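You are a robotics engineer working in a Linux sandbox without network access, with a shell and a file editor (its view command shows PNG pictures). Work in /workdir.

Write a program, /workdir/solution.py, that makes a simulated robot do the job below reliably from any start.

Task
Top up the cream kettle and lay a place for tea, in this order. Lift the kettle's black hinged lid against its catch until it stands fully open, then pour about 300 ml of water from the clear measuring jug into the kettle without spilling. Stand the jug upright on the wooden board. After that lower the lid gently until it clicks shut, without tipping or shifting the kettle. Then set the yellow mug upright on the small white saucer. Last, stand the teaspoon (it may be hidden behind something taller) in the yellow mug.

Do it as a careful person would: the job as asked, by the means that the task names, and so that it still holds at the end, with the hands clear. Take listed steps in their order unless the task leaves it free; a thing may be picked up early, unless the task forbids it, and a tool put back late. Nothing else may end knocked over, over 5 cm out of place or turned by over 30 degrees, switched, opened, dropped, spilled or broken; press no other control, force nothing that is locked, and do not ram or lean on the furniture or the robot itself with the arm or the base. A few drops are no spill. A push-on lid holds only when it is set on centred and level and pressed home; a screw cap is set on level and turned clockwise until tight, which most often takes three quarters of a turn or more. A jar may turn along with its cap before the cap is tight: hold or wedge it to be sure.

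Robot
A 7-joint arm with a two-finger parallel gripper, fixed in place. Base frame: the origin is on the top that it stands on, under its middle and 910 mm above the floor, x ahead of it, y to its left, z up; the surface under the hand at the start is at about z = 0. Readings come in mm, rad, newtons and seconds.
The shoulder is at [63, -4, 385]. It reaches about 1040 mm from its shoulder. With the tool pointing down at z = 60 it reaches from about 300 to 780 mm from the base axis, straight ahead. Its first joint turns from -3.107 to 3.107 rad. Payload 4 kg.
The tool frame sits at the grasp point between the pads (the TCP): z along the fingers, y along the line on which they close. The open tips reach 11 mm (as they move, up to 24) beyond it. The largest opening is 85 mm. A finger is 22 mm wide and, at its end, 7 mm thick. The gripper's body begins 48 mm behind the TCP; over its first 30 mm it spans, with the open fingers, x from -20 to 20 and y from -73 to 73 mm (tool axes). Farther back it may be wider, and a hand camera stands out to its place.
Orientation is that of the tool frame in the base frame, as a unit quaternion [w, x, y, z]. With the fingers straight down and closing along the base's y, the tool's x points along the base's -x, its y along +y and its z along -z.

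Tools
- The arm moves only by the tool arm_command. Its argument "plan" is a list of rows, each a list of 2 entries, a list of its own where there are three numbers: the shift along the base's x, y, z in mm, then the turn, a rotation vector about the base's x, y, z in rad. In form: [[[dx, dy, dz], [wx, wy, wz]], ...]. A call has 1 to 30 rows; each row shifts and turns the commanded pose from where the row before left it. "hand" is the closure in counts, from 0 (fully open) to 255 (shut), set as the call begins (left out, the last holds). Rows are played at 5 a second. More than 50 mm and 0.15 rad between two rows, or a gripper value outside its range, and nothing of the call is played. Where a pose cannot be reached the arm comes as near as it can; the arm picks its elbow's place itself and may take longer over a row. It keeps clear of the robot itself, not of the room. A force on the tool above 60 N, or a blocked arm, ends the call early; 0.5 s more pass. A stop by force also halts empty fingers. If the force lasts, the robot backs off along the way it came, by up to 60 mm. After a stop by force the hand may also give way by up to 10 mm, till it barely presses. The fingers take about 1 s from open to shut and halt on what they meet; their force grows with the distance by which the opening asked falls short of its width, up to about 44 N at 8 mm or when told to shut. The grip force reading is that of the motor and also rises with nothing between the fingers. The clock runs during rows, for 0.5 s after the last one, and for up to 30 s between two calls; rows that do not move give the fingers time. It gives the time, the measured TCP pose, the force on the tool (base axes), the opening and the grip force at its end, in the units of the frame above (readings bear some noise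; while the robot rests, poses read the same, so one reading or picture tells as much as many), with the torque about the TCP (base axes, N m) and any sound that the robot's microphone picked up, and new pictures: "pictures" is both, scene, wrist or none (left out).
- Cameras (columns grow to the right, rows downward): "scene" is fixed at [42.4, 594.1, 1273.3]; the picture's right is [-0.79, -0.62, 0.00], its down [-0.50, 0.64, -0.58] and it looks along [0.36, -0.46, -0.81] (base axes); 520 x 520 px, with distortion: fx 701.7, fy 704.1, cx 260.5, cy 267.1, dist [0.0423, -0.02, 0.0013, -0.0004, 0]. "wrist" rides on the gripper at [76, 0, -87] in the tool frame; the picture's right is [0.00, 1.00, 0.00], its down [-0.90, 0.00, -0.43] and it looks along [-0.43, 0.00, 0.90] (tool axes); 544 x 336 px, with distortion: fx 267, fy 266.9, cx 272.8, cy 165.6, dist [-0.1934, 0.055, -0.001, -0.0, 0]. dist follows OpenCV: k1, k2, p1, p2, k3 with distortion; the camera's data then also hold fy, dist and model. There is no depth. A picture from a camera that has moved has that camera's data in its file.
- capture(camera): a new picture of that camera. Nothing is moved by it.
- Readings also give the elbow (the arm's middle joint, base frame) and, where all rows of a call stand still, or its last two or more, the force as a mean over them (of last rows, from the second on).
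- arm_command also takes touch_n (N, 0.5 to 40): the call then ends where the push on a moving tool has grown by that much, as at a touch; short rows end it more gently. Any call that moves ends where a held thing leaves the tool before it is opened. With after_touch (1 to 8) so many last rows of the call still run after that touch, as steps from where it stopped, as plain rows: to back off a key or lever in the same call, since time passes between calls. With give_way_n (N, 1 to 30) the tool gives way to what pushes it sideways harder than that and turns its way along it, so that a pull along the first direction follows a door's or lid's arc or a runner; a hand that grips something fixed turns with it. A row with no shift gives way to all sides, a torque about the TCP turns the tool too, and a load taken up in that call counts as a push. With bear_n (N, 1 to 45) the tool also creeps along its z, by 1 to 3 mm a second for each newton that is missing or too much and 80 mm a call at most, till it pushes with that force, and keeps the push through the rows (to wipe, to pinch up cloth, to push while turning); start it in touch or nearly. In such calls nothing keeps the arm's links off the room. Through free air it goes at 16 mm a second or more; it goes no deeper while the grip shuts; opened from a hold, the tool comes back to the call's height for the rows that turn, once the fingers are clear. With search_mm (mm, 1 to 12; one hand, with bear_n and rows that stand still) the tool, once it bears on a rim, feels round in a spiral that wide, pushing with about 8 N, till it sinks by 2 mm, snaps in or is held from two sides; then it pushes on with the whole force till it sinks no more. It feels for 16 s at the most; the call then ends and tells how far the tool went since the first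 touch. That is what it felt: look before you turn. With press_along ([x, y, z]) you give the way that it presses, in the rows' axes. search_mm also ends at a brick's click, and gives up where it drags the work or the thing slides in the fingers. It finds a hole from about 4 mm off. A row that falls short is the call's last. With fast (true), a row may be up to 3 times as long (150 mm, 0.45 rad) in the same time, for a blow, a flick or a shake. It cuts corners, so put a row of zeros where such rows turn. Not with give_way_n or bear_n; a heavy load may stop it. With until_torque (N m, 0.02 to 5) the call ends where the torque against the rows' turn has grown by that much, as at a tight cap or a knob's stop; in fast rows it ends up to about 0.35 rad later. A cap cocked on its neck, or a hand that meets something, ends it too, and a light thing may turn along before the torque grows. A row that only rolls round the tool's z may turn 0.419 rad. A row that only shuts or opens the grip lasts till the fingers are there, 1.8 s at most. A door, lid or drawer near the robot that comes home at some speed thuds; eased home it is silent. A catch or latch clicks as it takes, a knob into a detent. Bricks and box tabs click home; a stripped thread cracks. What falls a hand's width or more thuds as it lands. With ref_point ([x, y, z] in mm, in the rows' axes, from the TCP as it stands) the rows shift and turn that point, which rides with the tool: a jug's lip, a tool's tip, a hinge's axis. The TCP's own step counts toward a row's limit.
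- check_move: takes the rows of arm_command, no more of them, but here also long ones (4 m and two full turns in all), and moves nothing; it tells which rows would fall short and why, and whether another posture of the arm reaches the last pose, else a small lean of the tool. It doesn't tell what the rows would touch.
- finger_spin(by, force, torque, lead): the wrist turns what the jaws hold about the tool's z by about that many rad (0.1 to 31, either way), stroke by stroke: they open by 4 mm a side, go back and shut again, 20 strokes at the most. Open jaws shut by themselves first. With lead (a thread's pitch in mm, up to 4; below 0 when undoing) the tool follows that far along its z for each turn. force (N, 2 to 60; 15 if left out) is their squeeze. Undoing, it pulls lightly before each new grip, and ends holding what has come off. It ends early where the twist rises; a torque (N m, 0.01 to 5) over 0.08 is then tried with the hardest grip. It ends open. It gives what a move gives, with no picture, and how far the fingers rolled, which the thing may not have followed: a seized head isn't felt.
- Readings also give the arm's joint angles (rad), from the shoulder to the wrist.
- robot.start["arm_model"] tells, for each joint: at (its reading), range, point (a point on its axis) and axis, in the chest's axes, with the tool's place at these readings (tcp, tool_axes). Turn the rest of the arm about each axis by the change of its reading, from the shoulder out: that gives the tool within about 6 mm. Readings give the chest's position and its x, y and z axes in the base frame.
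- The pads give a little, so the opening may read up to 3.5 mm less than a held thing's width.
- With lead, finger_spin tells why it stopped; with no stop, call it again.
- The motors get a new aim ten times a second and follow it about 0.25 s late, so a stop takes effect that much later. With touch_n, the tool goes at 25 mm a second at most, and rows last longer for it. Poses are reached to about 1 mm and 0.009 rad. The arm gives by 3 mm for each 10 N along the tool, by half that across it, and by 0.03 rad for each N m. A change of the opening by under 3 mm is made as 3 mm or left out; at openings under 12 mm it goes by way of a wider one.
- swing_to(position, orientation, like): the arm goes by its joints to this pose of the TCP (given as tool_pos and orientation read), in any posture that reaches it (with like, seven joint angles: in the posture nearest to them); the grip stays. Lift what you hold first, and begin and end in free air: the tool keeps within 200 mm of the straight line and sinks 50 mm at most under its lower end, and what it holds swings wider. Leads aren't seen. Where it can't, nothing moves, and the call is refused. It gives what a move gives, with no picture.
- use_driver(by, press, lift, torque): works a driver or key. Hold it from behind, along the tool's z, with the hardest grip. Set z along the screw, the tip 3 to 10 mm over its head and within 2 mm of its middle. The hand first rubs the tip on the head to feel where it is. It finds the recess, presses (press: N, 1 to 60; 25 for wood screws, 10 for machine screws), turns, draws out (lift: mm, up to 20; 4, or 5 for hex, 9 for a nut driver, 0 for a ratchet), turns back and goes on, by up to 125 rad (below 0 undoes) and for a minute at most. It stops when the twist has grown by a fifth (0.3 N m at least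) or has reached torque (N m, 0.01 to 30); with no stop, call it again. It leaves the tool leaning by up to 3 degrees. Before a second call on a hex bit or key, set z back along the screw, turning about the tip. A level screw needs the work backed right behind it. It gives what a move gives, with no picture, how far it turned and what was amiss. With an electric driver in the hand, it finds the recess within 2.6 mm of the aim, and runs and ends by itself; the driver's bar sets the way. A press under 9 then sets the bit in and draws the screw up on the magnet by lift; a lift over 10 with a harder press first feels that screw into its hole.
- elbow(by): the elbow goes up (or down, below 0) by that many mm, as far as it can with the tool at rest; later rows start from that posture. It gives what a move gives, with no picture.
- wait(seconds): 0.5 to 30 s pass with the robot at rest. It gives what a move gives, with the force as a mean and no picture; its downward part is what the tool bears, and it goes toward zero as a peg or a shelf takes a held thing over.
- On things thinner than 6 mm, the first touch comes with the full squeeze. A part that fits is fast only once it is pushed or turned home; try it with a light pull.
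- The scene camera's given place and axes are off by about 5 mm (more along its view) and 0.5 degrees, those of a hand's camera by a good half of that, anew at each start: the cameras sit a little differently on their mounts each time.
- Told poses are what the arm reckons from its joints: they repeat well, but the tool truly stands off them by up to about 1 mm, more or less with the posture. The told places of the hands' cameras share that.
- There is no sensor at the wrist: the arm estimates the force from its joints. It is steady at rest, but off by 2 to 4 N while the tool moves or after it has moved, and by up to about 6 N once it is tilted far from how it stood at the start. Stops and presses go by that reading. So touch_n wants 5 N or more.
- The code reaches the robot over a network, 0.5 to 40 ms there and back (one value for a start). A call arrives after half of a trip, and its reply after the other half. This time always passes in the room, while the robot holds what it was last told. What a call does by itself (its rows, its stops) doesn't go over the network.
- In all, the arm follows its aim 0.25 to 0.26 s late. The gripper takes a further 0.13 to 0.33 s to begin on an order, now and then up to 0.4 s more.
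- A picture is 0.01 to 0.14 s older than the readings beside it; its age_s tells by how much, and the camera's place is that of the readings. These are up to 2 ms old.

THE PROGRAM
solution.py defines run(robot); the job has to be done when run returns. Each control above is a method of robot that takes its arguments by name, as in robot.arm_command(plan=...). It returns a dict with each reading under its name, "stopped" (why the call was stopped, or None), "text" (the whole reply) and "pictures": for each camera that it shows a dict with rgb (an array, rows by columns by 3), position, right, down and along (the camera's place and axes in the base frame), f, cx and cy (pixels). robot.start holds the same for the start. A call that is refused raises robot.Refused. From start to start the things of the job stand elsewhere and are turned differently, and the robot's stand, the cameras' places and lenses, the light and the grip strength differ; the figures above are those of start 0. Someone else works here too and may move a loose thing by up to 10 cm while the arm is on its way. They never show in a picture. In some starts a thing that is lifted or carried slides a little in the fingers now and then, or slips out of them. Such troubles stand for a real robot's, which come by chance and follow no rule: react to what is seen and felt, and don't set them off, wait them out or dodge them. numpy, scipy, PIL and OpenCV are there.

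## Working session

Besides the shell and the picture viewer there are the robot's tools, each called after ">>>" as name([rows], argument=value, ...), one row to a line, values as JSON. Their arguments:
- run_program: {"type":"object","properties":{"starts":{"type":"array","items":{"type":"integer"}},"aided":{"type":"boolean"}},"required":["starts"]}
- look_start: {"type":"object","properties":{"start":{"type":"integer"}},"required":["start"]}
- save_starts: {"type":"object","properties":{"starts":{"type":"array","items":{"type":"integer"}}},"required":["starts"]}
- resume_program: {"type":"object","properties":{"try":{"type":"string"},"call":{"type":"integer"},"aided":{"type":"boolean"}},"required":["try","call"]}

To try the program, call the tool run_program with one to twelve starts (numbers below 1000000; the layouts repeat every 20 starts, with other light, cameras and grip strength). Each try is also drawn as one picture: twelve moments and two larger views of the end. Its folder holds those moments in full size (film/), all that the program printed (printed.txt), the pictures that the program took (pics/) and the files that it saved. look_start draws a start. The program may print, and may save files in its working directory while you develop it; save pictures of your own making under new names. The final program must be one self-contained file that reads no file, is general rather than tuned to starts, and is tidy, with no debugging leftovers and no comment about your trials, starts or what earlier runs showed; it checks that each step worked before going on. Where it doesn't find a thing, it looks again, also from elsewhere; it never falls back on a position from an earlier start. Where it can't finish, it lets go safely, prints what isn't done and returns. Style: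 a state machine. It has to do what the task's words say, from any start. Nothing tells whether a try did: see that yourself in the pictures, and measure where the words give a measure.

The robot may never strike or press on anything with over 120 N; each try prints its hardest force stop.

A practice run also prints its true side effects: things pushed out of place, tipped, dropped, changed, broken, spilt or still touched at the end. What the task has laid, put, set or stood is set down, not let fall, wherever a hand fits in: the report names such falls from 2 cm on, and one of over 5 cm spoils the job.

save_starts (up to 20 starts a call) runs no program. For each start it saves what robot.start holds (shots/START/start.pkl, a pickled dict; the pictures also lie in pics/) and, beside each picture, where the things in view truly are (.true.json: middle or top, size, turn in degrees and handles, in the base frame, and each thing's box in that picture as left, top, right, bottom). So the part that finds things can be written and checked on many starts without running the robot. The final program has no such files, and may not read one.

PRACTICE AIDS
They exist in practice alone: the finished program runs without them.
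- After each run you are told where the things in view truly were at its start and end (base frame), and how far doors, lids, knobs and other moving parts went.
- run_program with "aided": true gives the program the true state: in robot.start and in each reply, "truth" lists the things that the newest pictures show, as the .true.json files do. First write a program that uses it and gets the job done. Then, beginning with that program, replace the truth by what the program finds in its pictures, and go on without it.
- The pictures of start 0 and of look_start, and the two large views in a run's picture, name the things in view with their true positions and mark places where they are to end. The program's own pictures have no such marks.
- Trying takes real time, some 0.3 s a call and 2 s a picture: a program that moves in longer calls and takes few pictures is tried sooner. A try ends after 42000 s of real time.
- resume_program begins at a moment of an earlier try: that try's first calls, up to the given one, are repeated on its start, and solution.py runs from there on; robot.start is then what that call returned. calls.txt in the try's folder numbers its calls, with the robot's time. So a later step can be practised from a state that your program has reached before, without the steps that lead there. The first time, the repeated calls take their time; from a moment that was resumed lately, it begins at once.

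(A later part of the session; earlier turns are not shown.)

```bash
cd /workdir && ls -la . src dev && cat src/10_head.py src/20_arm.py
```

```text
.:
total 60
drwxr-xr-x  9 agent agent  4096 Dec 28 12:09 .
drwxr-xr-x 22 root  root   4096 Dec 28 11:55 ..
drwxr-xr-x  2 agent agent  4096 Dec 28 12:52 dev
drwxr-xr-x  2 agent agent  4096 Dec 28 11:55 pics
drwxr-xr-x 21 agent agent  4096 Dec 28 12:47 runs
drwxr-xr-x 22 agent agent  4096 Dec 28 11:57 shots
-rw-r--r--  1 agent agent 16457 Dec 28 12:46 solution.py
drwxr-xr-x  2 agent agent  4096 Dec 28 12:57 src
drwxr-xr-x  3 agent agent  4096 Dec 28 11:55 start0
drwxr-xr-x  2 agent agent  4096 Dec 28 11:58 view

dev:
total 88
drwxr-xr-x 2 agent agent 4096 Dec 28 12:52 .
drwxr-xr-x 9 agent agent 4096 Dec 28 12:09 ..
-rw-r--r-- 1 agent agent 3210 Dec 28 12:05 ba.py
-rw-r--r-- 1 agent agent 1897 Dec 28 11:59 base0.py
-rw-r--r-- 1 agent agent 2085 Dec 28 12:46 c1.py
-rw-r--r-- 1 agent agent 1905 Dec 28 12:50 cal.py
-rw-r--r-- 1 agent agent 1785 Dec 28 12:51 data.py
-rw-r--r-- 1 agent agent 1110 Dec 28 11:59 e1.py
-rw-r--r-- 1 agent agent 2537 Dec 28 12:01 e2.py
-rw-r--r-- 1 agent agent 4986 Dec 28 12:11 e3.py
-rw-r--r-- 1 agent agent 1597 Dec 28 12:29 e4.py
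-rw-r--r-- 1 agent agent 1990 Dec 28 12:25 ehead.py
-rw-r--r-- 1 agent agent 1991 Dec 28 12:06 geo.py
-rw-r--r-- 1 agent agent 1870 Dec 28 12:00 kin0.py
-rw-r--r-- 1 agent agent  269 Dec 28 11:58 mont.py
-rw-r--r-- 1 agent agent  357 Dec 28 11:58 mont2.py
-rw-r--r-- 1 agent agent  920 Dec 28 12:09 off.py
-rw-r--r-- 1 agent agent 1145 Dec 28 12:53 p1.py
-rw-r--r-- 1 agent agent  913 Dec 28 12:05 show.py
-rw-r--r-- 1 agent agent  541 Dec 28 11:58 summ.py
-rw-r--r-- 1 agent agent  714 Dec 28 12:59 t.py

src:
total 44
drwxr-xr-x 2 agent agent 4096 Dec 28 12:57 .
drwxr-xr-x 9 agent agent 4096 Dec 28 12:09 ..
-rw-r--r-- 1 agent agent 3146 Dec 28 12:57 10_head.py
-rw-r--r-- 1 agent agent 7287 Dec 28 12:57 20_arm.py
-rw-r--r-- 1 agent agent 6553 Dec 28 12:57 30_motion.py
-rw-r--r-- 1 agent agent 9946 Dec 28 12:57 35_sight.py
-rw-r--r-- 1 agent agent 3280 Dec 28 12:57 36_shapes.py
"""Top up the kettle and lay a place for tea.

A state machine takes the steps in order. Each step looks for its things, plans a grip that
the arm can carry through, acts, and checks the outcome before the next step begins.
Lengths are in mm and angles in rad. A pose is a 4 x 4 matrix in the base frame. A thing's own
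frame stands on the counter under its body's axis, with x toward its handle (the spoon: its bowl).
"""
import itertools
from dataclasses import dataclass

import cv2
import numpy as np
from scipy import ndimage, optimize
from scipy.spatial.transform import Rotation

X, Y, Z = np.eye(3)
deg = np.radians

LID_PIVOT = np.array([62.0, 0, 199])
LID_OPEN = deg(82)
KNOB = np.array([-13.0, 0, 222])
KNOB_WIDTH = 24
KETTLE_RIM_Z = 196
JUG_LIP = np.array([-72.0, 0, 144])
JUG_HANDLE_WIDTH = 20
BOARD_Z = 14
MUG_WIDTH = 78
MUG_HEIGHT = 95
SAUCER_Z = 6
POUR_ML = 300


class Trouble(Exception):
    """A step did not go as planned."""


# ---------------------------------------------------------------- poses

def unit(v):
    return v / np.linalg.norm(v, axis=-1, keepdims=True)


def shift(v):
    pose = np.eye(4)
    pose[:3, 3] = v
    return pose


def turn(axis, angle, about=np.zeros(3)):
    pose = np.eye(4)
    pose[:3, :3] = cv2.Rodrigues(np.asarray(axis, float) * angle)[0]
    pose[:3, 3] = about - pose[:3, :3] @ about
    return pose


def stand(x, y, yaw=0.0, z=0.0):
    return shift([x, y, z]) @ turn(Z, yaw)


HALF_TURN = turn(Z, np.pi)


def apply(pose, points):
    return np.asarray(points) @ pose[:3, :3].T + pose[:3, 3]


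def yaw_of(pose):
    return np.arctan2(pose[1, 0], pose[0, 0])


def wrap(angle):
    return (angle + np.pi) % (2 * np.pi) - np.pi


def rotation_between(a, b):
    """The rotation vector, in base axes, that turns pose a into pose b."""
    return Rotation.from_matrix(b[..., :3, :3] @ np.swapaxes(a[..., :3, :3], -1, -2)).as_rotvec()


def gap(a, b):
    return np.linalg.norm(a[:3, 3] - b[:3, 3])


def between(a, b, count):
    """So many poses on the straight way from a to b, the last of them b."""
    t = np.arange(1, count + 1)[:, None] / count
    poses = np.tile(a, (count, 1, 1))
    poses[:, :3, :3] = Rotation.from_rotvec(t * rotation_between(a, b)).as_matrix() @ a[:3, :3]
    poses[:, :3, 3] += t * (b[:3, 3] - a[:3, 3])
    return list(poses)


def pinch(point, bearing, lean, flip, reach):
    """The tool's pose for a level pinch at point, which lies reach along the fingers from the TCP.

    The wrist leans from the vertical toward bearing; flip puts the camera under it, not over it.
    """
    over = np.diag([-1.0, 1, -1, 1]) @ turn(Z, np.pi * flip)
    return shift(point) @ turn(Z, bearing) @ turn(Y, lean) @ over @ shift([0, 0, -reach])


def backed(pose, distance):
    return pose @ shift([0, 0, -distance])


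def raised(pose, height):
    return shift([0, 0, height]) @ pose


def tip_reach(width):
    """How far the fingertips stand out beyond the TCP at this opening."""
    return np.sqrt(57 ** 2 - (width / 2 - 5.4) ** 2) - 32.5


def closure(width):
    return int(np.clip(round(np.interp(width, [0, 18.4, 52.4, 85], [255, 200, 100, 0])), 0, 255))


# ---------------------------------------------------------------- the arm

# Balls (x, y, z, radius) in the tool frame that cover the hand, and its open fingers.
HAND_BALLS = np.array([[0, 0, -75, 38], [0, 0, -120, 45], [0, 48, -62, 26], [0, -48, -62, 26],
                       [88, 0, -102, 28], [-48, 0, -120, 28], [58, 0, -172, 42]], float)
FINGER_BALLS = np.array([[0, 47, -2, 15], [0, -47, -2, 15], [0, 55, -30, 20], [0, -55, -30, 20]], float)
ALL_BALLS = np.r_[HAND_BALLS, FINGER_BALLS]
WRIST_LENGTH = 310
LINK_RADIUS = 50
JOINT_MARGIN = 0.06
COUNTER = (0, 0, 5000, 0)
CLUTTER = (0, 0, 5000, 130)


def room(centres, radii, posts):
    """The least distance of each set of balls from upright posts. A post is (x, y, radius, height)."""
    least = np.full(centres.shape[:-2], np.inf)
    for x, y, radius, height in posts:
        aside = np.maximum(np.hypot(centres[..., 0] - x, centres[..., 1] - y) - radius, 0)
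        least = np.minimum(least, (np.hypot(aside, np.maximum(centres[..., 2] - height, 0)) - radii).min(-1))
    return least


class Arm:
    """The arm's kinematics, for many postures at once."""

    def __init__(self, start):
        model = start["arm_model"]
        axes, origin = np.array(start["chest axes"]).T, np.array(start["chest position"])
        self.home = np.array(model["at"])
        self.low, self.high = np.array(model["range"]).T
        self.points = np.array(model["point"]) @ axes.T + origin
        self.axes = unit(np.array(model["axis"])) @ axes.T
        self.cross = np.array([np.cross(np.eye(3), axis) for axis in self.axes])
        self.tool = shift(axes @ model["tcp"] + origin)
        self.tool[:3, :3] = Rotation.from_matrix(axes @ np.array(model["tool_axes"]).T).as_matrix()
        self.foot = self.points[0, :2]

    def bearing(self, point):
        """The direction in which a point lies from the arm's foot."""
        return np.arctan2(point[..., 1] - self.foot[1], point[..., 0] - self.foot[0])

    def forward(self, q):
        """Tool poses, joint places and joint axes for the postures q (n x 7)."""
        rotation, offset = np.tile(np.eye(3), (len(q), 1, 1)), np.zeros((len(q), 3))
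        places, axes = np.empty((2, len(q), 7, 3))
        for i, cross in enumerate(self.cross):
            places[:, i] = rotation @ self.points[i] + offset
            axes[:, i] = rotation @ self.axes[i]
            angle = (q[:, i] - self.home[i])[:, None, None]
            rotation = rotation @ (np.eye(3) + np.sin(angle) * cross + (1 - np.cos(angle)) * (cross @ cross))
            offset = places[:, i] - rotation @ self.points[i]
        moved = np.tile(np.eye(4), (len(q), 1, 1))
        moved[:, :3, :3], moved[:, :3, 3] = rotation, offset
        return moved @ self.tool, places, axes

    def settle(self, q, goals, rounds, elbow_up=0.0):
        """Move the postures toward the goal poses; gives them and what is left of the way."""
        for _ in range(rounds):
            poses, places, axes = self.forward(q)
            error = np.c_[(goals - poses)[:, :3, 3] / 300, rotation_between(poses, goals)]
            columns = np.concatenate([np.cross(axes, poses[:, None, :3, 3] - places) / 300, axes], 2)
            jacobian = columns.transpose(0, 2, 1)
            wish = np.zeros_like(q)
            wish[:, 2] = -elbow_up * q[:, 2]
            rest = error[..., None] - jacobian @ wish[..., None]
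            step = wish + (columns @ np.linalg.solve(jacobian @ columns + 1e-3 * np.eye(6), rest))[..., 0]
            step *= np.minimum(1, 0.5 / (np.abs(step).max(1, keepdims=True) + 1e-9))
            q = np.clip(q + step, self.low, self.high)
        return q, 300 * np.linalg.norm(error, axis=1)

    def postures(self, goals):
        """Elbow-up postures for the goal poses, with the goal that each one is for."""
        wrists = goals[:, :3, 3] - WRIST_LENGTH * goals[:, :3, 2]
        seeds = np.array([[0, 0.6, 0, 1.3, 0, 1.0, roll] for roll in (-2.2, 0, 2.2)])
        q = np.repeat(seeds[None], len(goals), 0)
        q[:, :, 0] = self.bearing(wrists)[:, None]
        owner = np.repeat(np.arange(len(goals)), len(seeds))
        q, _ = self.settle(q.reshape(-1, 7), goals[owner], 20, elbow_up=0.4)
        q, error = self.settle(q, goals[owner], 4)
        keep = (error < 1) & (self.margin(q) > JOINT_MARGIN)
        for back in (1, 2):
            same = (owner[back:] == owner[:-back]) & (np.abs(q[back:] - q[:-back]).max(1) < 0.5)
            keep[back:] &= ~(same & keep[:-back])
        return q[keep], owner[keep]

    def margin(self, q):
        return np.minimum(q - self.low, self.high - q).min(-1)

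    def clearance(self, q, posts, balls):
        """The least distance of the arm and the tool's balls from the posts and from the arm's foot."""
        poses, places, _ = self.forward(q)
        t = np.linspace(0, 1, 6)[:, None]
        links = [places[:, None, a] * (1 - t) + places[:, None, b] * t for a, b in ((2, 3), (3, 5), (5, 6))]
        tool = balls[:, :3] @ poses[:, :3, :3].transpose(0, 2, 1) + poses[:, None, :3, 3]
        centres = np.concatenate(links + [tool], 1)
        radii = np.r_[np.full(18, LINK_RADIUS), balls[:, 3]]
        least = room(centres, radii, posts)
        own = np.hypot(*(centres[:, 12:, :2] - self.foot).T).T - radii[12:] - LINK_RADIUS
        return np.minimum(least, np.where(centres[:, 12:, 2] < 500, own, np.inf).min(1))

    def rate(self, q, paths, posts, balls):
        """Follow each path (n x k poses) from its posture; gives how well each goes (-inf: not at all)."""
        alive = np.arange(len(q))
        margin, clearance, effort = np.full(len(q), np.inf), np.full(len(q), np.inf), np.zeros(len(q))
        q = q.copy()
        for k in range(paths.shape[1]):
            moved, error = self.settle(q[alive], paths[alive, k], 4)
            effort[alive] += np.abs(moved - q[alive]).max(1)
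            q[alive] = moved
            margin[alive] = np.minimum(margin[alive], self.margin(moved))
            clearance[alive] = np.minimum(clearance[alive], self.clearance(moved, posts, balls))
            alive = alive[(error < 3) & (margin[alive] > JOINT_MARGIN) & (clearance[alive] > 3)]
            if not len(alive):
                break
        score = np.full(len(q), -np.inf)
        score[alive] = (6 * np.minimum(margin, 0.35) + np.minimum(clearance, 40) / 20 - 0.1 * effort)[alive]
        return score, q

    def ranked(self, options, posts, balls=HAND_BALLS, start=None):
        """The options that the arm can carry out, best first, each with the posture to begin in.

        An option is a dict with a path (all of one length) and perhaps a cost.
        """
        if not options:
            return []
        paths = np.array([option["path"] for option in options])
        if start is None:
            q, owner = self.postures(paths[:, 0])
        else:
            q, owner = np.tile(start, (len(paths), 1)), np.arange(len(paths))
        if not len(q):
            return []
        score, last = self.rate(q, paths[owner], posts, balls)
        score -= np.array([option.get("cost", 0) for option in options])[owner]
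        return [dict(options[owner[i]], posture=q[i], last=last[i], score=score[i], posts=posts, balls=balls)
                for i in np.argsort(-score) if np.isfinite(score[i])]
```

```bash
cd /workdir && cat src/30_motion.py src/35_sight.py src/36_shapes.py
```

```text
# ---------------------------------------------------------------- moving

FREE_PACE = (45.0, 0.14)
CARRY_PACE = (22.0, 0.08)
NEAR_PACE = (12.0, 0.05)
FINE_PACE = (4.0, 0.04)
STILL = [[0, 0, 0], [0, 0, 0]]


class Motion:
    """Drives the robot and keeps its latest readings."""

    def __init__(self, robot):
        self.robot = robot
        self.arm = Arm(robot.start)
        self.reading = robot.start
        self.heard = ""

    @property
    def pose(self):
        pose = shift(self.reading["tool_pos"])
        pose[:3, :3] = Rotation.from_quat(np.roll(self.reading["orientation"], -1)).as_matrix()
        return pose

    @property
    def joints(self):
        return np.array(self.reading["joint angles"])

    @property
    def width(self):
        return self.reading["width"]

    def command(self, rows, **options):
        self.reading = self.robot.arm_command(plan=rows, pictures="none", **options)
        self.heard += self.reading["text"]
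        return self.reading["stopped"]

    def rest(self, seconds=0.5):
        self.reading = self.robot.wait(seconds=seconds)
        self.heard += self.reading["text"]

    def rows(self, path, pace):
        poses = [self.pose]
        for goal in path:
            steps = max(gap(poses[-1], goal) / pace[0], np.linalg.norm(rotation_between(poses[-1], goal)) / pace[1])
            poses += between(poses[-1], goal, max(1, int(np.ceil(steps))))
        return [[(b - a)[:3, 3].tolist(), rotation_between(a, b).tolist()] for a, b in zip(poses, poses[1:])]

    def glide(self, path, pace, **options):
        """Go through the poses; gives why the arm was stopped on the way, or None."""
        rows = self.rows(path, pace)
        for first in range(0, len(rows), 30):
            stopped = self.command(rows[first:first + 30], **options)
            if stopped:
                return stopped
        return None

    def go(self, path, pace, **options):
        stopped = self.glide(path, pace, **options)
        if stopped:
            raise Trouble(f"the arm was stopped: {stopped}")
        if gap(self.pose, path[-1]) > 8 or np.linalg.norm(rotation_between(self.pose, path[-1])) > 0.08:
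            raise Trouble("the arm fell short of its goal")

    def open_to(self, width):
        self.command([STILL] * 3, hand=closure(width))

    def swing(self, pose, posture):
        orientation = np.roll(Rotation.from_matrix(pose[:3, :3]).as_quat(), 1)
        try:
            self.reading = self.robot.swing_to(position=pose[:3, 3].tolist(), orientation=orientation.tolist(),
                                               like=posture.tolist())
        except self.robot.Refused as refusal:
            raise Trouble(f"the arm found no way: {refusal}") from None

    def route(self, posture, posts, balls):
        """Postures on a way by the joints that passes over the posts, drawn back at the shoulder if need be."""
        start = self.joints
        ends = self.arm.clearance(np.array([start, posture]), posts, balls)
        routes = []
        for first, second in itertools.product((0, 0.15, 0.3, 0.5), repeat=2):
            back = np.eye(7)[1]
            corners = [start, start - first * back, posture - second * back, posture]
            steps = [np.linspace(a, b, 2 + int(np.abs(b - a).max() / 0.1))[1:]
                     for a, b in zip(corners, corners[1:]) if np.abs(b - a).max() > 0]
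            q = np.concatenate(steps or [posture[None]])
            t = np.arange(1, len(q) + 1)
            wanted = np.minimum(50, np.minimum(ends[0] - 2 + 6 * t, ends[1] - 2 + 6 * (len(q) - t)))
            lack = max(0, (wanted - self.arm.clearance(q, posts, balls)).max())
            routes.append((lack + first + second, q))
        return min(routes, key=lambda route: route[0])[1]

    def travel(self, option, posts, balls=ALL_BALLS):
        """Take the hand through free air to where an option's path begins, in a posture from which it goes well."""
        pose, posture = option["path"][0], option["posture"]
        q = self.route(posture, posts + [CLUTTER], balls)
        stopped = self.glide(list(self.arm.forward(q)[0][:-1]) + [pose], FREE_PACE)
        if stopped:
            raise Trouble(f"the arm was stopped on its way: {stopped}")
        self.straighten(option)

    def straighten(self, option):
        """Swing the arm to the option's own posture if the path would go badly from the present one."""
        scores, _ = self.arm.rate(np.array([self.joints, option["posture"]]), np.array([option["path"]] * 2),
                                  option["posts"], option["balls"])
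        if gap(self.pose, option["path"][0]) > 8 or scores[0] < scores[1] - 0.6 or abs(self.joints[2]) > 1:
            self.swing(option["path"][0], option["posture"])

    def sweep(self, goal, more_turn, lift, spread):
        """Poses on a way round the arm's foot to the goal, which turns the tool about the vertical first of all."""
        start, t = self.pose, np.linspace(0, 1, 17)[1:]
        wrists = np.array([pose[:3, 3] - WRIST_LENGTH * pose[:3, 2] for pose in (start, goal)])
        radii, bearings = np.hypot(*(wrists[:, :2] - self.arm.foot).T), self.arm.bearing(wrists)
        radius, bearing, height = (np.interp(t, [0, 1], ends) for ends in (radii, bearings, wrists[:, 2]))
        radius, height = radius + spread * np.sin(np.pi * t), height + lift * np.sin(np.pi * t)
        yaw = yaw_of(goal @ np.linalg.inv(start)) + more_turn
        poses = np.array([turn(Z, share * yaw) @ pose
                          for share, pose in zip(t, between(start, turn(Z, -yaw) @ goal, len(t)))])
        poses[:, :3, 3] = WRIST_LENGTH * poses[:, :3, 2] + np.c_[
            self.arm.foot + radius[:, None] * np.c_[np.cos(bearing), np.sin(bearing)], height]
        return list(poses)

    def carry(self, options, posts, balls):
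        """Carry what is held, without tilting it on the way, to the start of the best option; gives that option."""
        for option in options[:8]:
            sweeps = [dict(path=self.sweep(option["path"][0], more_turn, lift, spread), cost=(lift + abs(spread)) / 80)
                      for more_turn, lift, spread in itertools.product((0, 2 * np.pi, -2 * np.pi), (0, 60, 130), (0, -70, 70))]
            for sweep in self.arm.ranked(sweeps, posts, balls, self.joints)[:1]:
                if self.arm.ranked([option], option["posts"], option["balls"], sweep["last"]):
                    self.go(sweep["path"], CARRY_PACE)
                    return option
        raise Trouble("no way to carry it was found")
# ---------------------------------------------------------------- seeing

class Outline:
    """Edges in space, as probes: each a point, a point along the edge and a point outside it.

    The shade tells how the inside of an edge differs from its outside.
    """

    def __init__(self, probes, shades):
        self.probes, self.shades = np.asarray(probes, float), np.asarray(shades)

    def __add__(self, other):
        return Outline(np.r_[self.probes, other.probes], np.r_[self.shades, other.shades])

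    def at(self, pose):
        return Outline(apply(pose, self.probes), self.shades)

    def mirrored(self):
        return self + self.at(np.diag([1.0, -1, 1, 1]))


DARKER, LIGHTER, WARMER, BLUER = range(4)
CELL = 3.0


def edge(corners, shade, count, up=Z):
    """An edge through the corners; seen from where up points, its inside is on the left."""
    corners = np.asarray(corners, float)
    way = np.r_[0, np.cumsum(np.linalg.norm(np.diff(corners, axis=0), axis=1))]
    marks = (np.arange(count)[:, None] + [0.25, 0.5, 0.75]) * way[-1] / count
    points = np.stack([np.interp(marks, way, axis) for axis in corners.T], -1)
    point, along = points[:, 1], unit(points[:, 2] - points[:, 0])
    return Outline(np.stack([point, point + along, point + np.cross(along, up)], 1), [shade] * count)


def ring(radius, z, first=0, last=360):
    """Corners of a level circle, or of its arc between two angles in degrees."""
    angles = deg(np.linspace(first, last, 97))
    return np.c_[radius * np.cos(angles), radius * np.sin(angles), np.full(97, z)]


def nudge(change):
    """The pose for a shift (mm) and a small turn (degrees), six numbers."""
    return shift(change[:3]) @ turn(deg(change[3:6]), 1)


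class View:
    """A picture of the hand's camera, with the part that the gripper hides left out."""

    def __init__(self, picture, width):
        self.picture = picture
        self.told = shift(picture["position"])
        self.told[:3, :3] = Rotation.from_matrix(np.c_[picture["right"], picture["down"], picture["along"]]).as_matrix()
        self.width = width
        logs = np.log(picture["rgb"].astype(np.float32) + 12)
        light = cv2.GaussianBlur(logs.mean(2), (0, 0), 0.6)
        warm = cv2.GaussianBlur(logs[..., 0] - logs[..., 2], (0, 0), 0.8)
        self.fields = np.array([-light, light, warm, -warm])
        self.camera = self.tool = self.clear = None

    def seat(self, mount, correction):
        """Place the camera by its mount on the hand and the correction to that, and mask the gripper."""
        self.camera, self.tool = self.told @ correction, self.told @ np.linalg.inv(mount)
        self.clear = np.zeros(self.fields.shape[1:], np.uint8)
        self.clear[3:-3, 3:-3] = 1
        inner, tip = self.width / 2 - 1.5, tip_reach(self.width) + 1.5
        pad = [(x, y, z) for x in (-12, 12) for y, z in ((inner, tip), (inner + 11, tip), (inner, tip - 41),
                                                       (inner + 20, tip - 41), (inner + 17, tip - 14))]
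        links = [(x, y, z) for x in (-15, 21) for y, z in ((inner + 5, tip - 41), (inner + 25, tip - 36),
                                                         (8, -58), (80, -58))]
        palm = [(x, y, -55) for x in (0, 30) for y in (-40, 40)]
        for part, side in itertools.product((pad, links, palm), (1, -1)):
            self.hide(apply(self.tool, np.multiply(part, [1, side, 1])))
        return self

    def hide(self, points):
        cv2.fillConvexPoly(self.clear, cv2.convexHull(self.project(points).astype(np.int32)), 0)

    def project(self, points):
        picture, (k1, k2, p1, p2, k3) = self.picture, self.picture["dist"]
        local = (points - self.camera[:3, 3]) @ self.camera[:3, :3]
        x, y = np.moveaxis(np.clip(local[..., :2] / np.maximum(local[..., 2:], 1e-3), -3, 3), -1, 0)
        r = x * x + y * y
        bend = 1 + r * (k1 + r * (k2 + r * k3))
        return np.stack([picture["f"] * (x * bend + 2 * p1 * x * y + p2 * (r + 2 * x * x)) + picture["cx"],
                         picture["fy"] * (y * bend + p1 * (r + 2 * y * y) + 2 * p2 * x * y) + picture["cy"]], -1)

    def shows(self, pixels):
        return ndimage.map_coordinates(self.clear, np.moveaxis(pixels, -1, 0)[::-1], order=0) > 0

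    def edges(self, outline, reach):
        """For each probe: its pixel and outward normal, how far off the best edge lies, and its contrast."""
        pixel, along, outside = np.moveaxis(self.project(outline.probes), 1, 0)
        normal = unit((along - pixel)[:, ::-1] * [1, -1] + 1e-9)
        normal *= np.where(np.sum(normal * (outside - pixel), 1) < 0, -1, 1)[:, None]
        steps = np.arange(-reach - 1.25, reach + 1.3, 0.25)
        spots = pixel[:, None] + steps[:, None] * normal[:, None]
        sideways = normal[:, None, ::-1] * [1, -1]
        layer = np.repeat(outline.shades[:, None], len(steps), 1)
        profile = sum(ndimage.map_coordinates(self.fields, [layer, *np.moveaxis(spots + k * sideways, -1, 0)[::-1]],
                                              order=1, mode="nearest") for k in (-1, 0, 1)) / 3
        drop = ndimage.gaussian_filter1d(profile[:, :-8] - profile[:, 8:], 1.5, axis=1, mode="nearest")
        steps, row = steps[4:-4], np.arange(len(pixel))
        peaks = np.where((drop[:, 1:-1] > drop[:, :-2]) & (drop[:, 1:-1] >= drop[:, 2:]), drop[:, 1:-1], 0)
        best = np.argmax(peaks * np.exp(-(steps[1:-1] / reach) ** 2), 1)
        before, peak, after = (drop[row, best + k] for k in range(3))
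        offset = steps[best + 1] + 0.125 * np.clip((after - before) / (2 * peak - before - after + 1e-9), -1, 1)
        contrast = np.where(self.shows(pixel), np.maximum(peaks[row, best], 0), np.nan)
        return pixel, normal, offset, contrast


def fit(view, shape, spread, reaches=(5, 3, 2, 2), faint=0.04):
    """Lay an outline on the picture's edges. shape gives it for some numbers, which may stray by spread from zero.

    Gives the numbers and the share of the visible probes that then lie on an edge.
    """
    spread = np.asarray(spread, float)
    numbers = np.zeros(len(spread))
    for reach in reaches:
        pixel, normal, offset, contrast = view.edges(shape(numbers), reach)
        slopes = np.array([np.sum((view.project(shape(numbers + step).probes[:, 0]) - pixel) * normal, 1) / 0.01
                           for step in np.diag(0.01 * spread)]).T
        trust = np.nan_to_num(contrast ** 2 / (contrast ** 2 + faint ** 2))
        change = np.zeros(len(spread))
        for slack in np.geomspace(reach, 0.5, 5):
            weight = trust / (1 + ((offset - slopes @ change) / slack) ** 2) ** 2
            change = np.linalg.solve((slopes.T * weight) @ slopes + np.eye(len(spread)),
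                                     (slopes.T * weight) @ offset - numbers / spread)
        numbers = numbers + change * spread
    return numbers, agreement(view, shape(numbers), faint)


def agreement(view, outline, faint):
    """The share of the outline's visible probes that lie on an edge of the picture."""
    pixel, _, offset, contrast = view.edges(outline, 3)
    slack = 1 + 0.7 * np.linalg.norm(view.project(outline.probes[:, 2]) - pixel, axis=1)
    return np.sum((np.abs(offset) < slack) & (contrast > faint)) / max(np.isfinite(contrast).sum(), 0.25 * len(pixel))


def slopes_over(views, ground, shade, faint):
    """How clearly, and which way, the shade falls off over a level grid of points, as the mean of the views."""
    total, seen = np.zeros((2, *ground.shape[:2]), np.float32), np.zeros(ground.shape[:2], np.float32)
    for view in views:
        pixels = view.project(ground).astype(np.float32)
        blur = 0.5 * CELL * view.picture["f"] / max(view.camera[2, 3] - ground[0, 0, 2], 100)
        field = cv2.remap(cv2.GaussianBlur(view.fields[shade], (0, 0), blur), pixels, None, cv2.INTER_LINEAR)
        clear = cv2.erode(cv2.remap(view.clear, pixels, None, cv2.INTER_NEAREST), np.ones((3, 3)))
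        slope = 2 * np.array(np.gradient(field)[::-1])
        total -= clear * slope / np.sqrt(cv2.dilate(np.sum(slope ** 2, 0), np.ones((5, 5))) + faint ** 2)
        seen += clear
    return total / (seen + 0.1 * len(views))


def search(views, thing, centre, span):
    """The likeliest poses of a thing within span of centre, best first, each with its score up to 1.

    A pose scores well only where each of the thing's parts has its edges in the pictures.
    """
    border = int(max(np.abs(part.probes[..., :2]).max() for part in thing.parts) * 1.5 / CELL)
    size = 2 * int(span / CELL) + 1
    marks = (np.arange(size + 2 * border) - border - size // 2) * CELL
    ground = np.stack(np.meshgrid(centre[0] + marks, centre[1] + marks, centre[2:3]), -1)[:, :, 0]
    slopes = [{shade: slopes_over(views, ground + part.probes[:, 0, 2].mean() * Z, shade, thing.faint)
               for shade in set(part.shades)} for part in thing.parts]
    best, yaws = np.zeros((size, size), np.float32), np.zeros((size, size))
    for yaw in deg(np.arange(0, thing.period, thing.yaw_step)):
        score = 1
        for part, maps in zip(thing.parts, slopes):
            own = np.zeros((size, size), np.float32)
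            for (point, _, outside), shade in zip(apply(turn(Z, yaw), part.probes), part.shades):
                i, j = np.round(point[1::-1] / CELL).astype(int) + border
                for slope, share in zip(maps[shade], outside - point):
                    own = cv2.scaleAdd(slope[i:i + size, j:j + size], share / len(part.shades), own)
            score = score * np.maximum(own, 0.02)
        yaws[score > best] = yaw
        best = np.maximum(best, score)
    best = best ** (1 / len(thing.parts))
    peaks = np.argwhere((best == ndimage.maximum_filter(best, int(80 / CELL))) & (best > 0.08))
    peaks = sorted(peaks.tolist(), key=lambda peak: -best[tuple(peak)])[:3]
    return [(shift(ground[i + border, j + border]) @ turn(Z, yaws[i, j]), best[i, j]) for i, j in peaks]
# The edges of the open fingers' pads in the tool frame, by which the camera's place on the hand is checked.
PADS = (edge([(7, 42.5, 10.6), (-8, 42.5, 10.6)], DARKER, 8, -Y)
        + edge([(-10.7, 42.5, 8), (-10.7, 42.5, -24)], DARKER, 12, -Y)
        + edge([(10.8, 43.9, -24), (10.8, 43.9, 8)], LIGHTER, 12, -X)
        + edge([(10.8, 49.1, 0), (10.8, 49.1, -24)], LIGHTER, 10, -X)
        + edge([(10.8, 48, -26.5), (10.8, 45, -26.5)], LIGHTER, 4, -X)).mirrored()


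@dataclass
class Thing:
    """A thing's exact outline, its parts as they look from afar, and upright posts that cover it."""
    outline: Outline
    parts: list
    faint: float
    posts: list
    yaw_step: float = 10
    period: float = 360


def level(corners, z):
    return [(x, y, z) for x, y in corners]


def dark_line(corners, count, half_width):
    middle = edge(corners, DARKER, count).probes
    out = half_width * (middle[:, 2:] - middle[:, :1])
    return (Outline(middle + out, [DARKER] * count) + Outline(middle - out, [LIGHTER] * count)).mirrored()


LID = edge(ring(59, 196, 15, 133), DARKER, 24).mirrored()
KETTLE_HANDLE = edge(level([(114, 10.8), (70, 10.8)], 183), DARKER, 12).mirrored()
KETTLE_SPOUT = edge(level([(-47, 32), (-60, 19), (-72, 8)], 196), DARKER, 5).mirrored()
JUG_ROUND = ring(58.7, 145, 12, 125)
JUG_SPOUT = level([(-40, 42.5), (-50, 30.5), (-60, 18.5), (-67, 9.5), (-70.3, 3.5), (-71, 0)], 145)
BOARD_HALF = (edge(level([(129, -78), (129, 78)], BOARD_Z), WARMER, 10)
              + edge(level([(118, 89), (-118, 89)], BOARD_Z), WARMER, 14))
MUG_RIM = edge(ring(37.5, 95), BLUER, 32) + edge(ring(40, 93.5, 20, 340), WARMER, 24) + edge(ring(35.7, 95), DARKER, 16)
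MUG_HANDLE = edge(level([(70, 6.6), (46, 7.2)], 74), WARMER, 6).mirrored()
SAUCER_RIM = edge(ring(75, 18), LIGHTER, 64)
SPOON_HANDLE = edge([(20, 2.2, 13), (0, 2.5, 10), (-30, 3.3, 4.5), (-64, 4, 1.5)], DARKER, 14).mirrored()
SPOON_BOWL = [edge(ring(1, 13, first, last) * [22.5, 13.8, 1] + [46.5, 0, 0], DARKER, 4).mirrored()
              for first, last in ((0, 50), (50, 120), (120, 160))]

THINGS = {
    "kettle": Thing(LID + KETTLE_HANDLE + KETTLE_SPOUT, [LID + KETTLE_SPOUT, KETTLE_HANDLE], 0.3,
                    [(0, 0, 60, 208), (-13, 0, 13, 227), (0, 0, 78, 90), (-62, 0, 18, 197), (85, 0, 12, 190),
                     (105, 0, 12, 190), (128, 0, 12, 170), (55, -97, 22, 30)], yaw_step=5),
    "jug": Thing(dark_line(JUG_ROUND, 20, 1.3) + dark_line(JUG_SPOUT, 14, 1.3),
                 [dark_line(JUG_ROUND, 12, 3), dark_line(JUG_SPOUT[2:], 4, 3)], 0.06,
                 [(0, 0, 60, 146), (-58, 0, 14, 146), (88, 0, 14, 140)], yaw_step=5),
    "board": Thing(BOARD_HALF + BOARD_HALF.at(HALF_TURN), [BOARD_HALF, BOARD_HALF.at(HALF_TURN)], 0.2,
                   [(x, y, 36, BOARD_Z) for x in (-100, -50, 0, 50, 100) for y in (-60, 0, 60)], yaw_step=3, period=180),
    "mug": Thing(MUG_RIM + MUG_HANDLE, [edge(ring(34.5, 95), BLUER, 24), edge(ring(41.5, 93), WARMER, 16), MUG_HANDLE],
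                 0.1, [(0, 0, 40, 95), (62, 0, 16, 85)]),
    "saucer": Thing(SAUCER_RIM, [SAUCER_RIM], 0.04, [(0, 0, 75, 19)], period=1),
    "spoon": Thing(sum(SPOON_BOWL, SPOON_HANDLE), [SPOON_HANDLE] + SPOON_BOWL, 0.2,
                   [(x, 0, 22, 14) for x in (-50, -15, 20, 50)], yaw_step=4),
}
```

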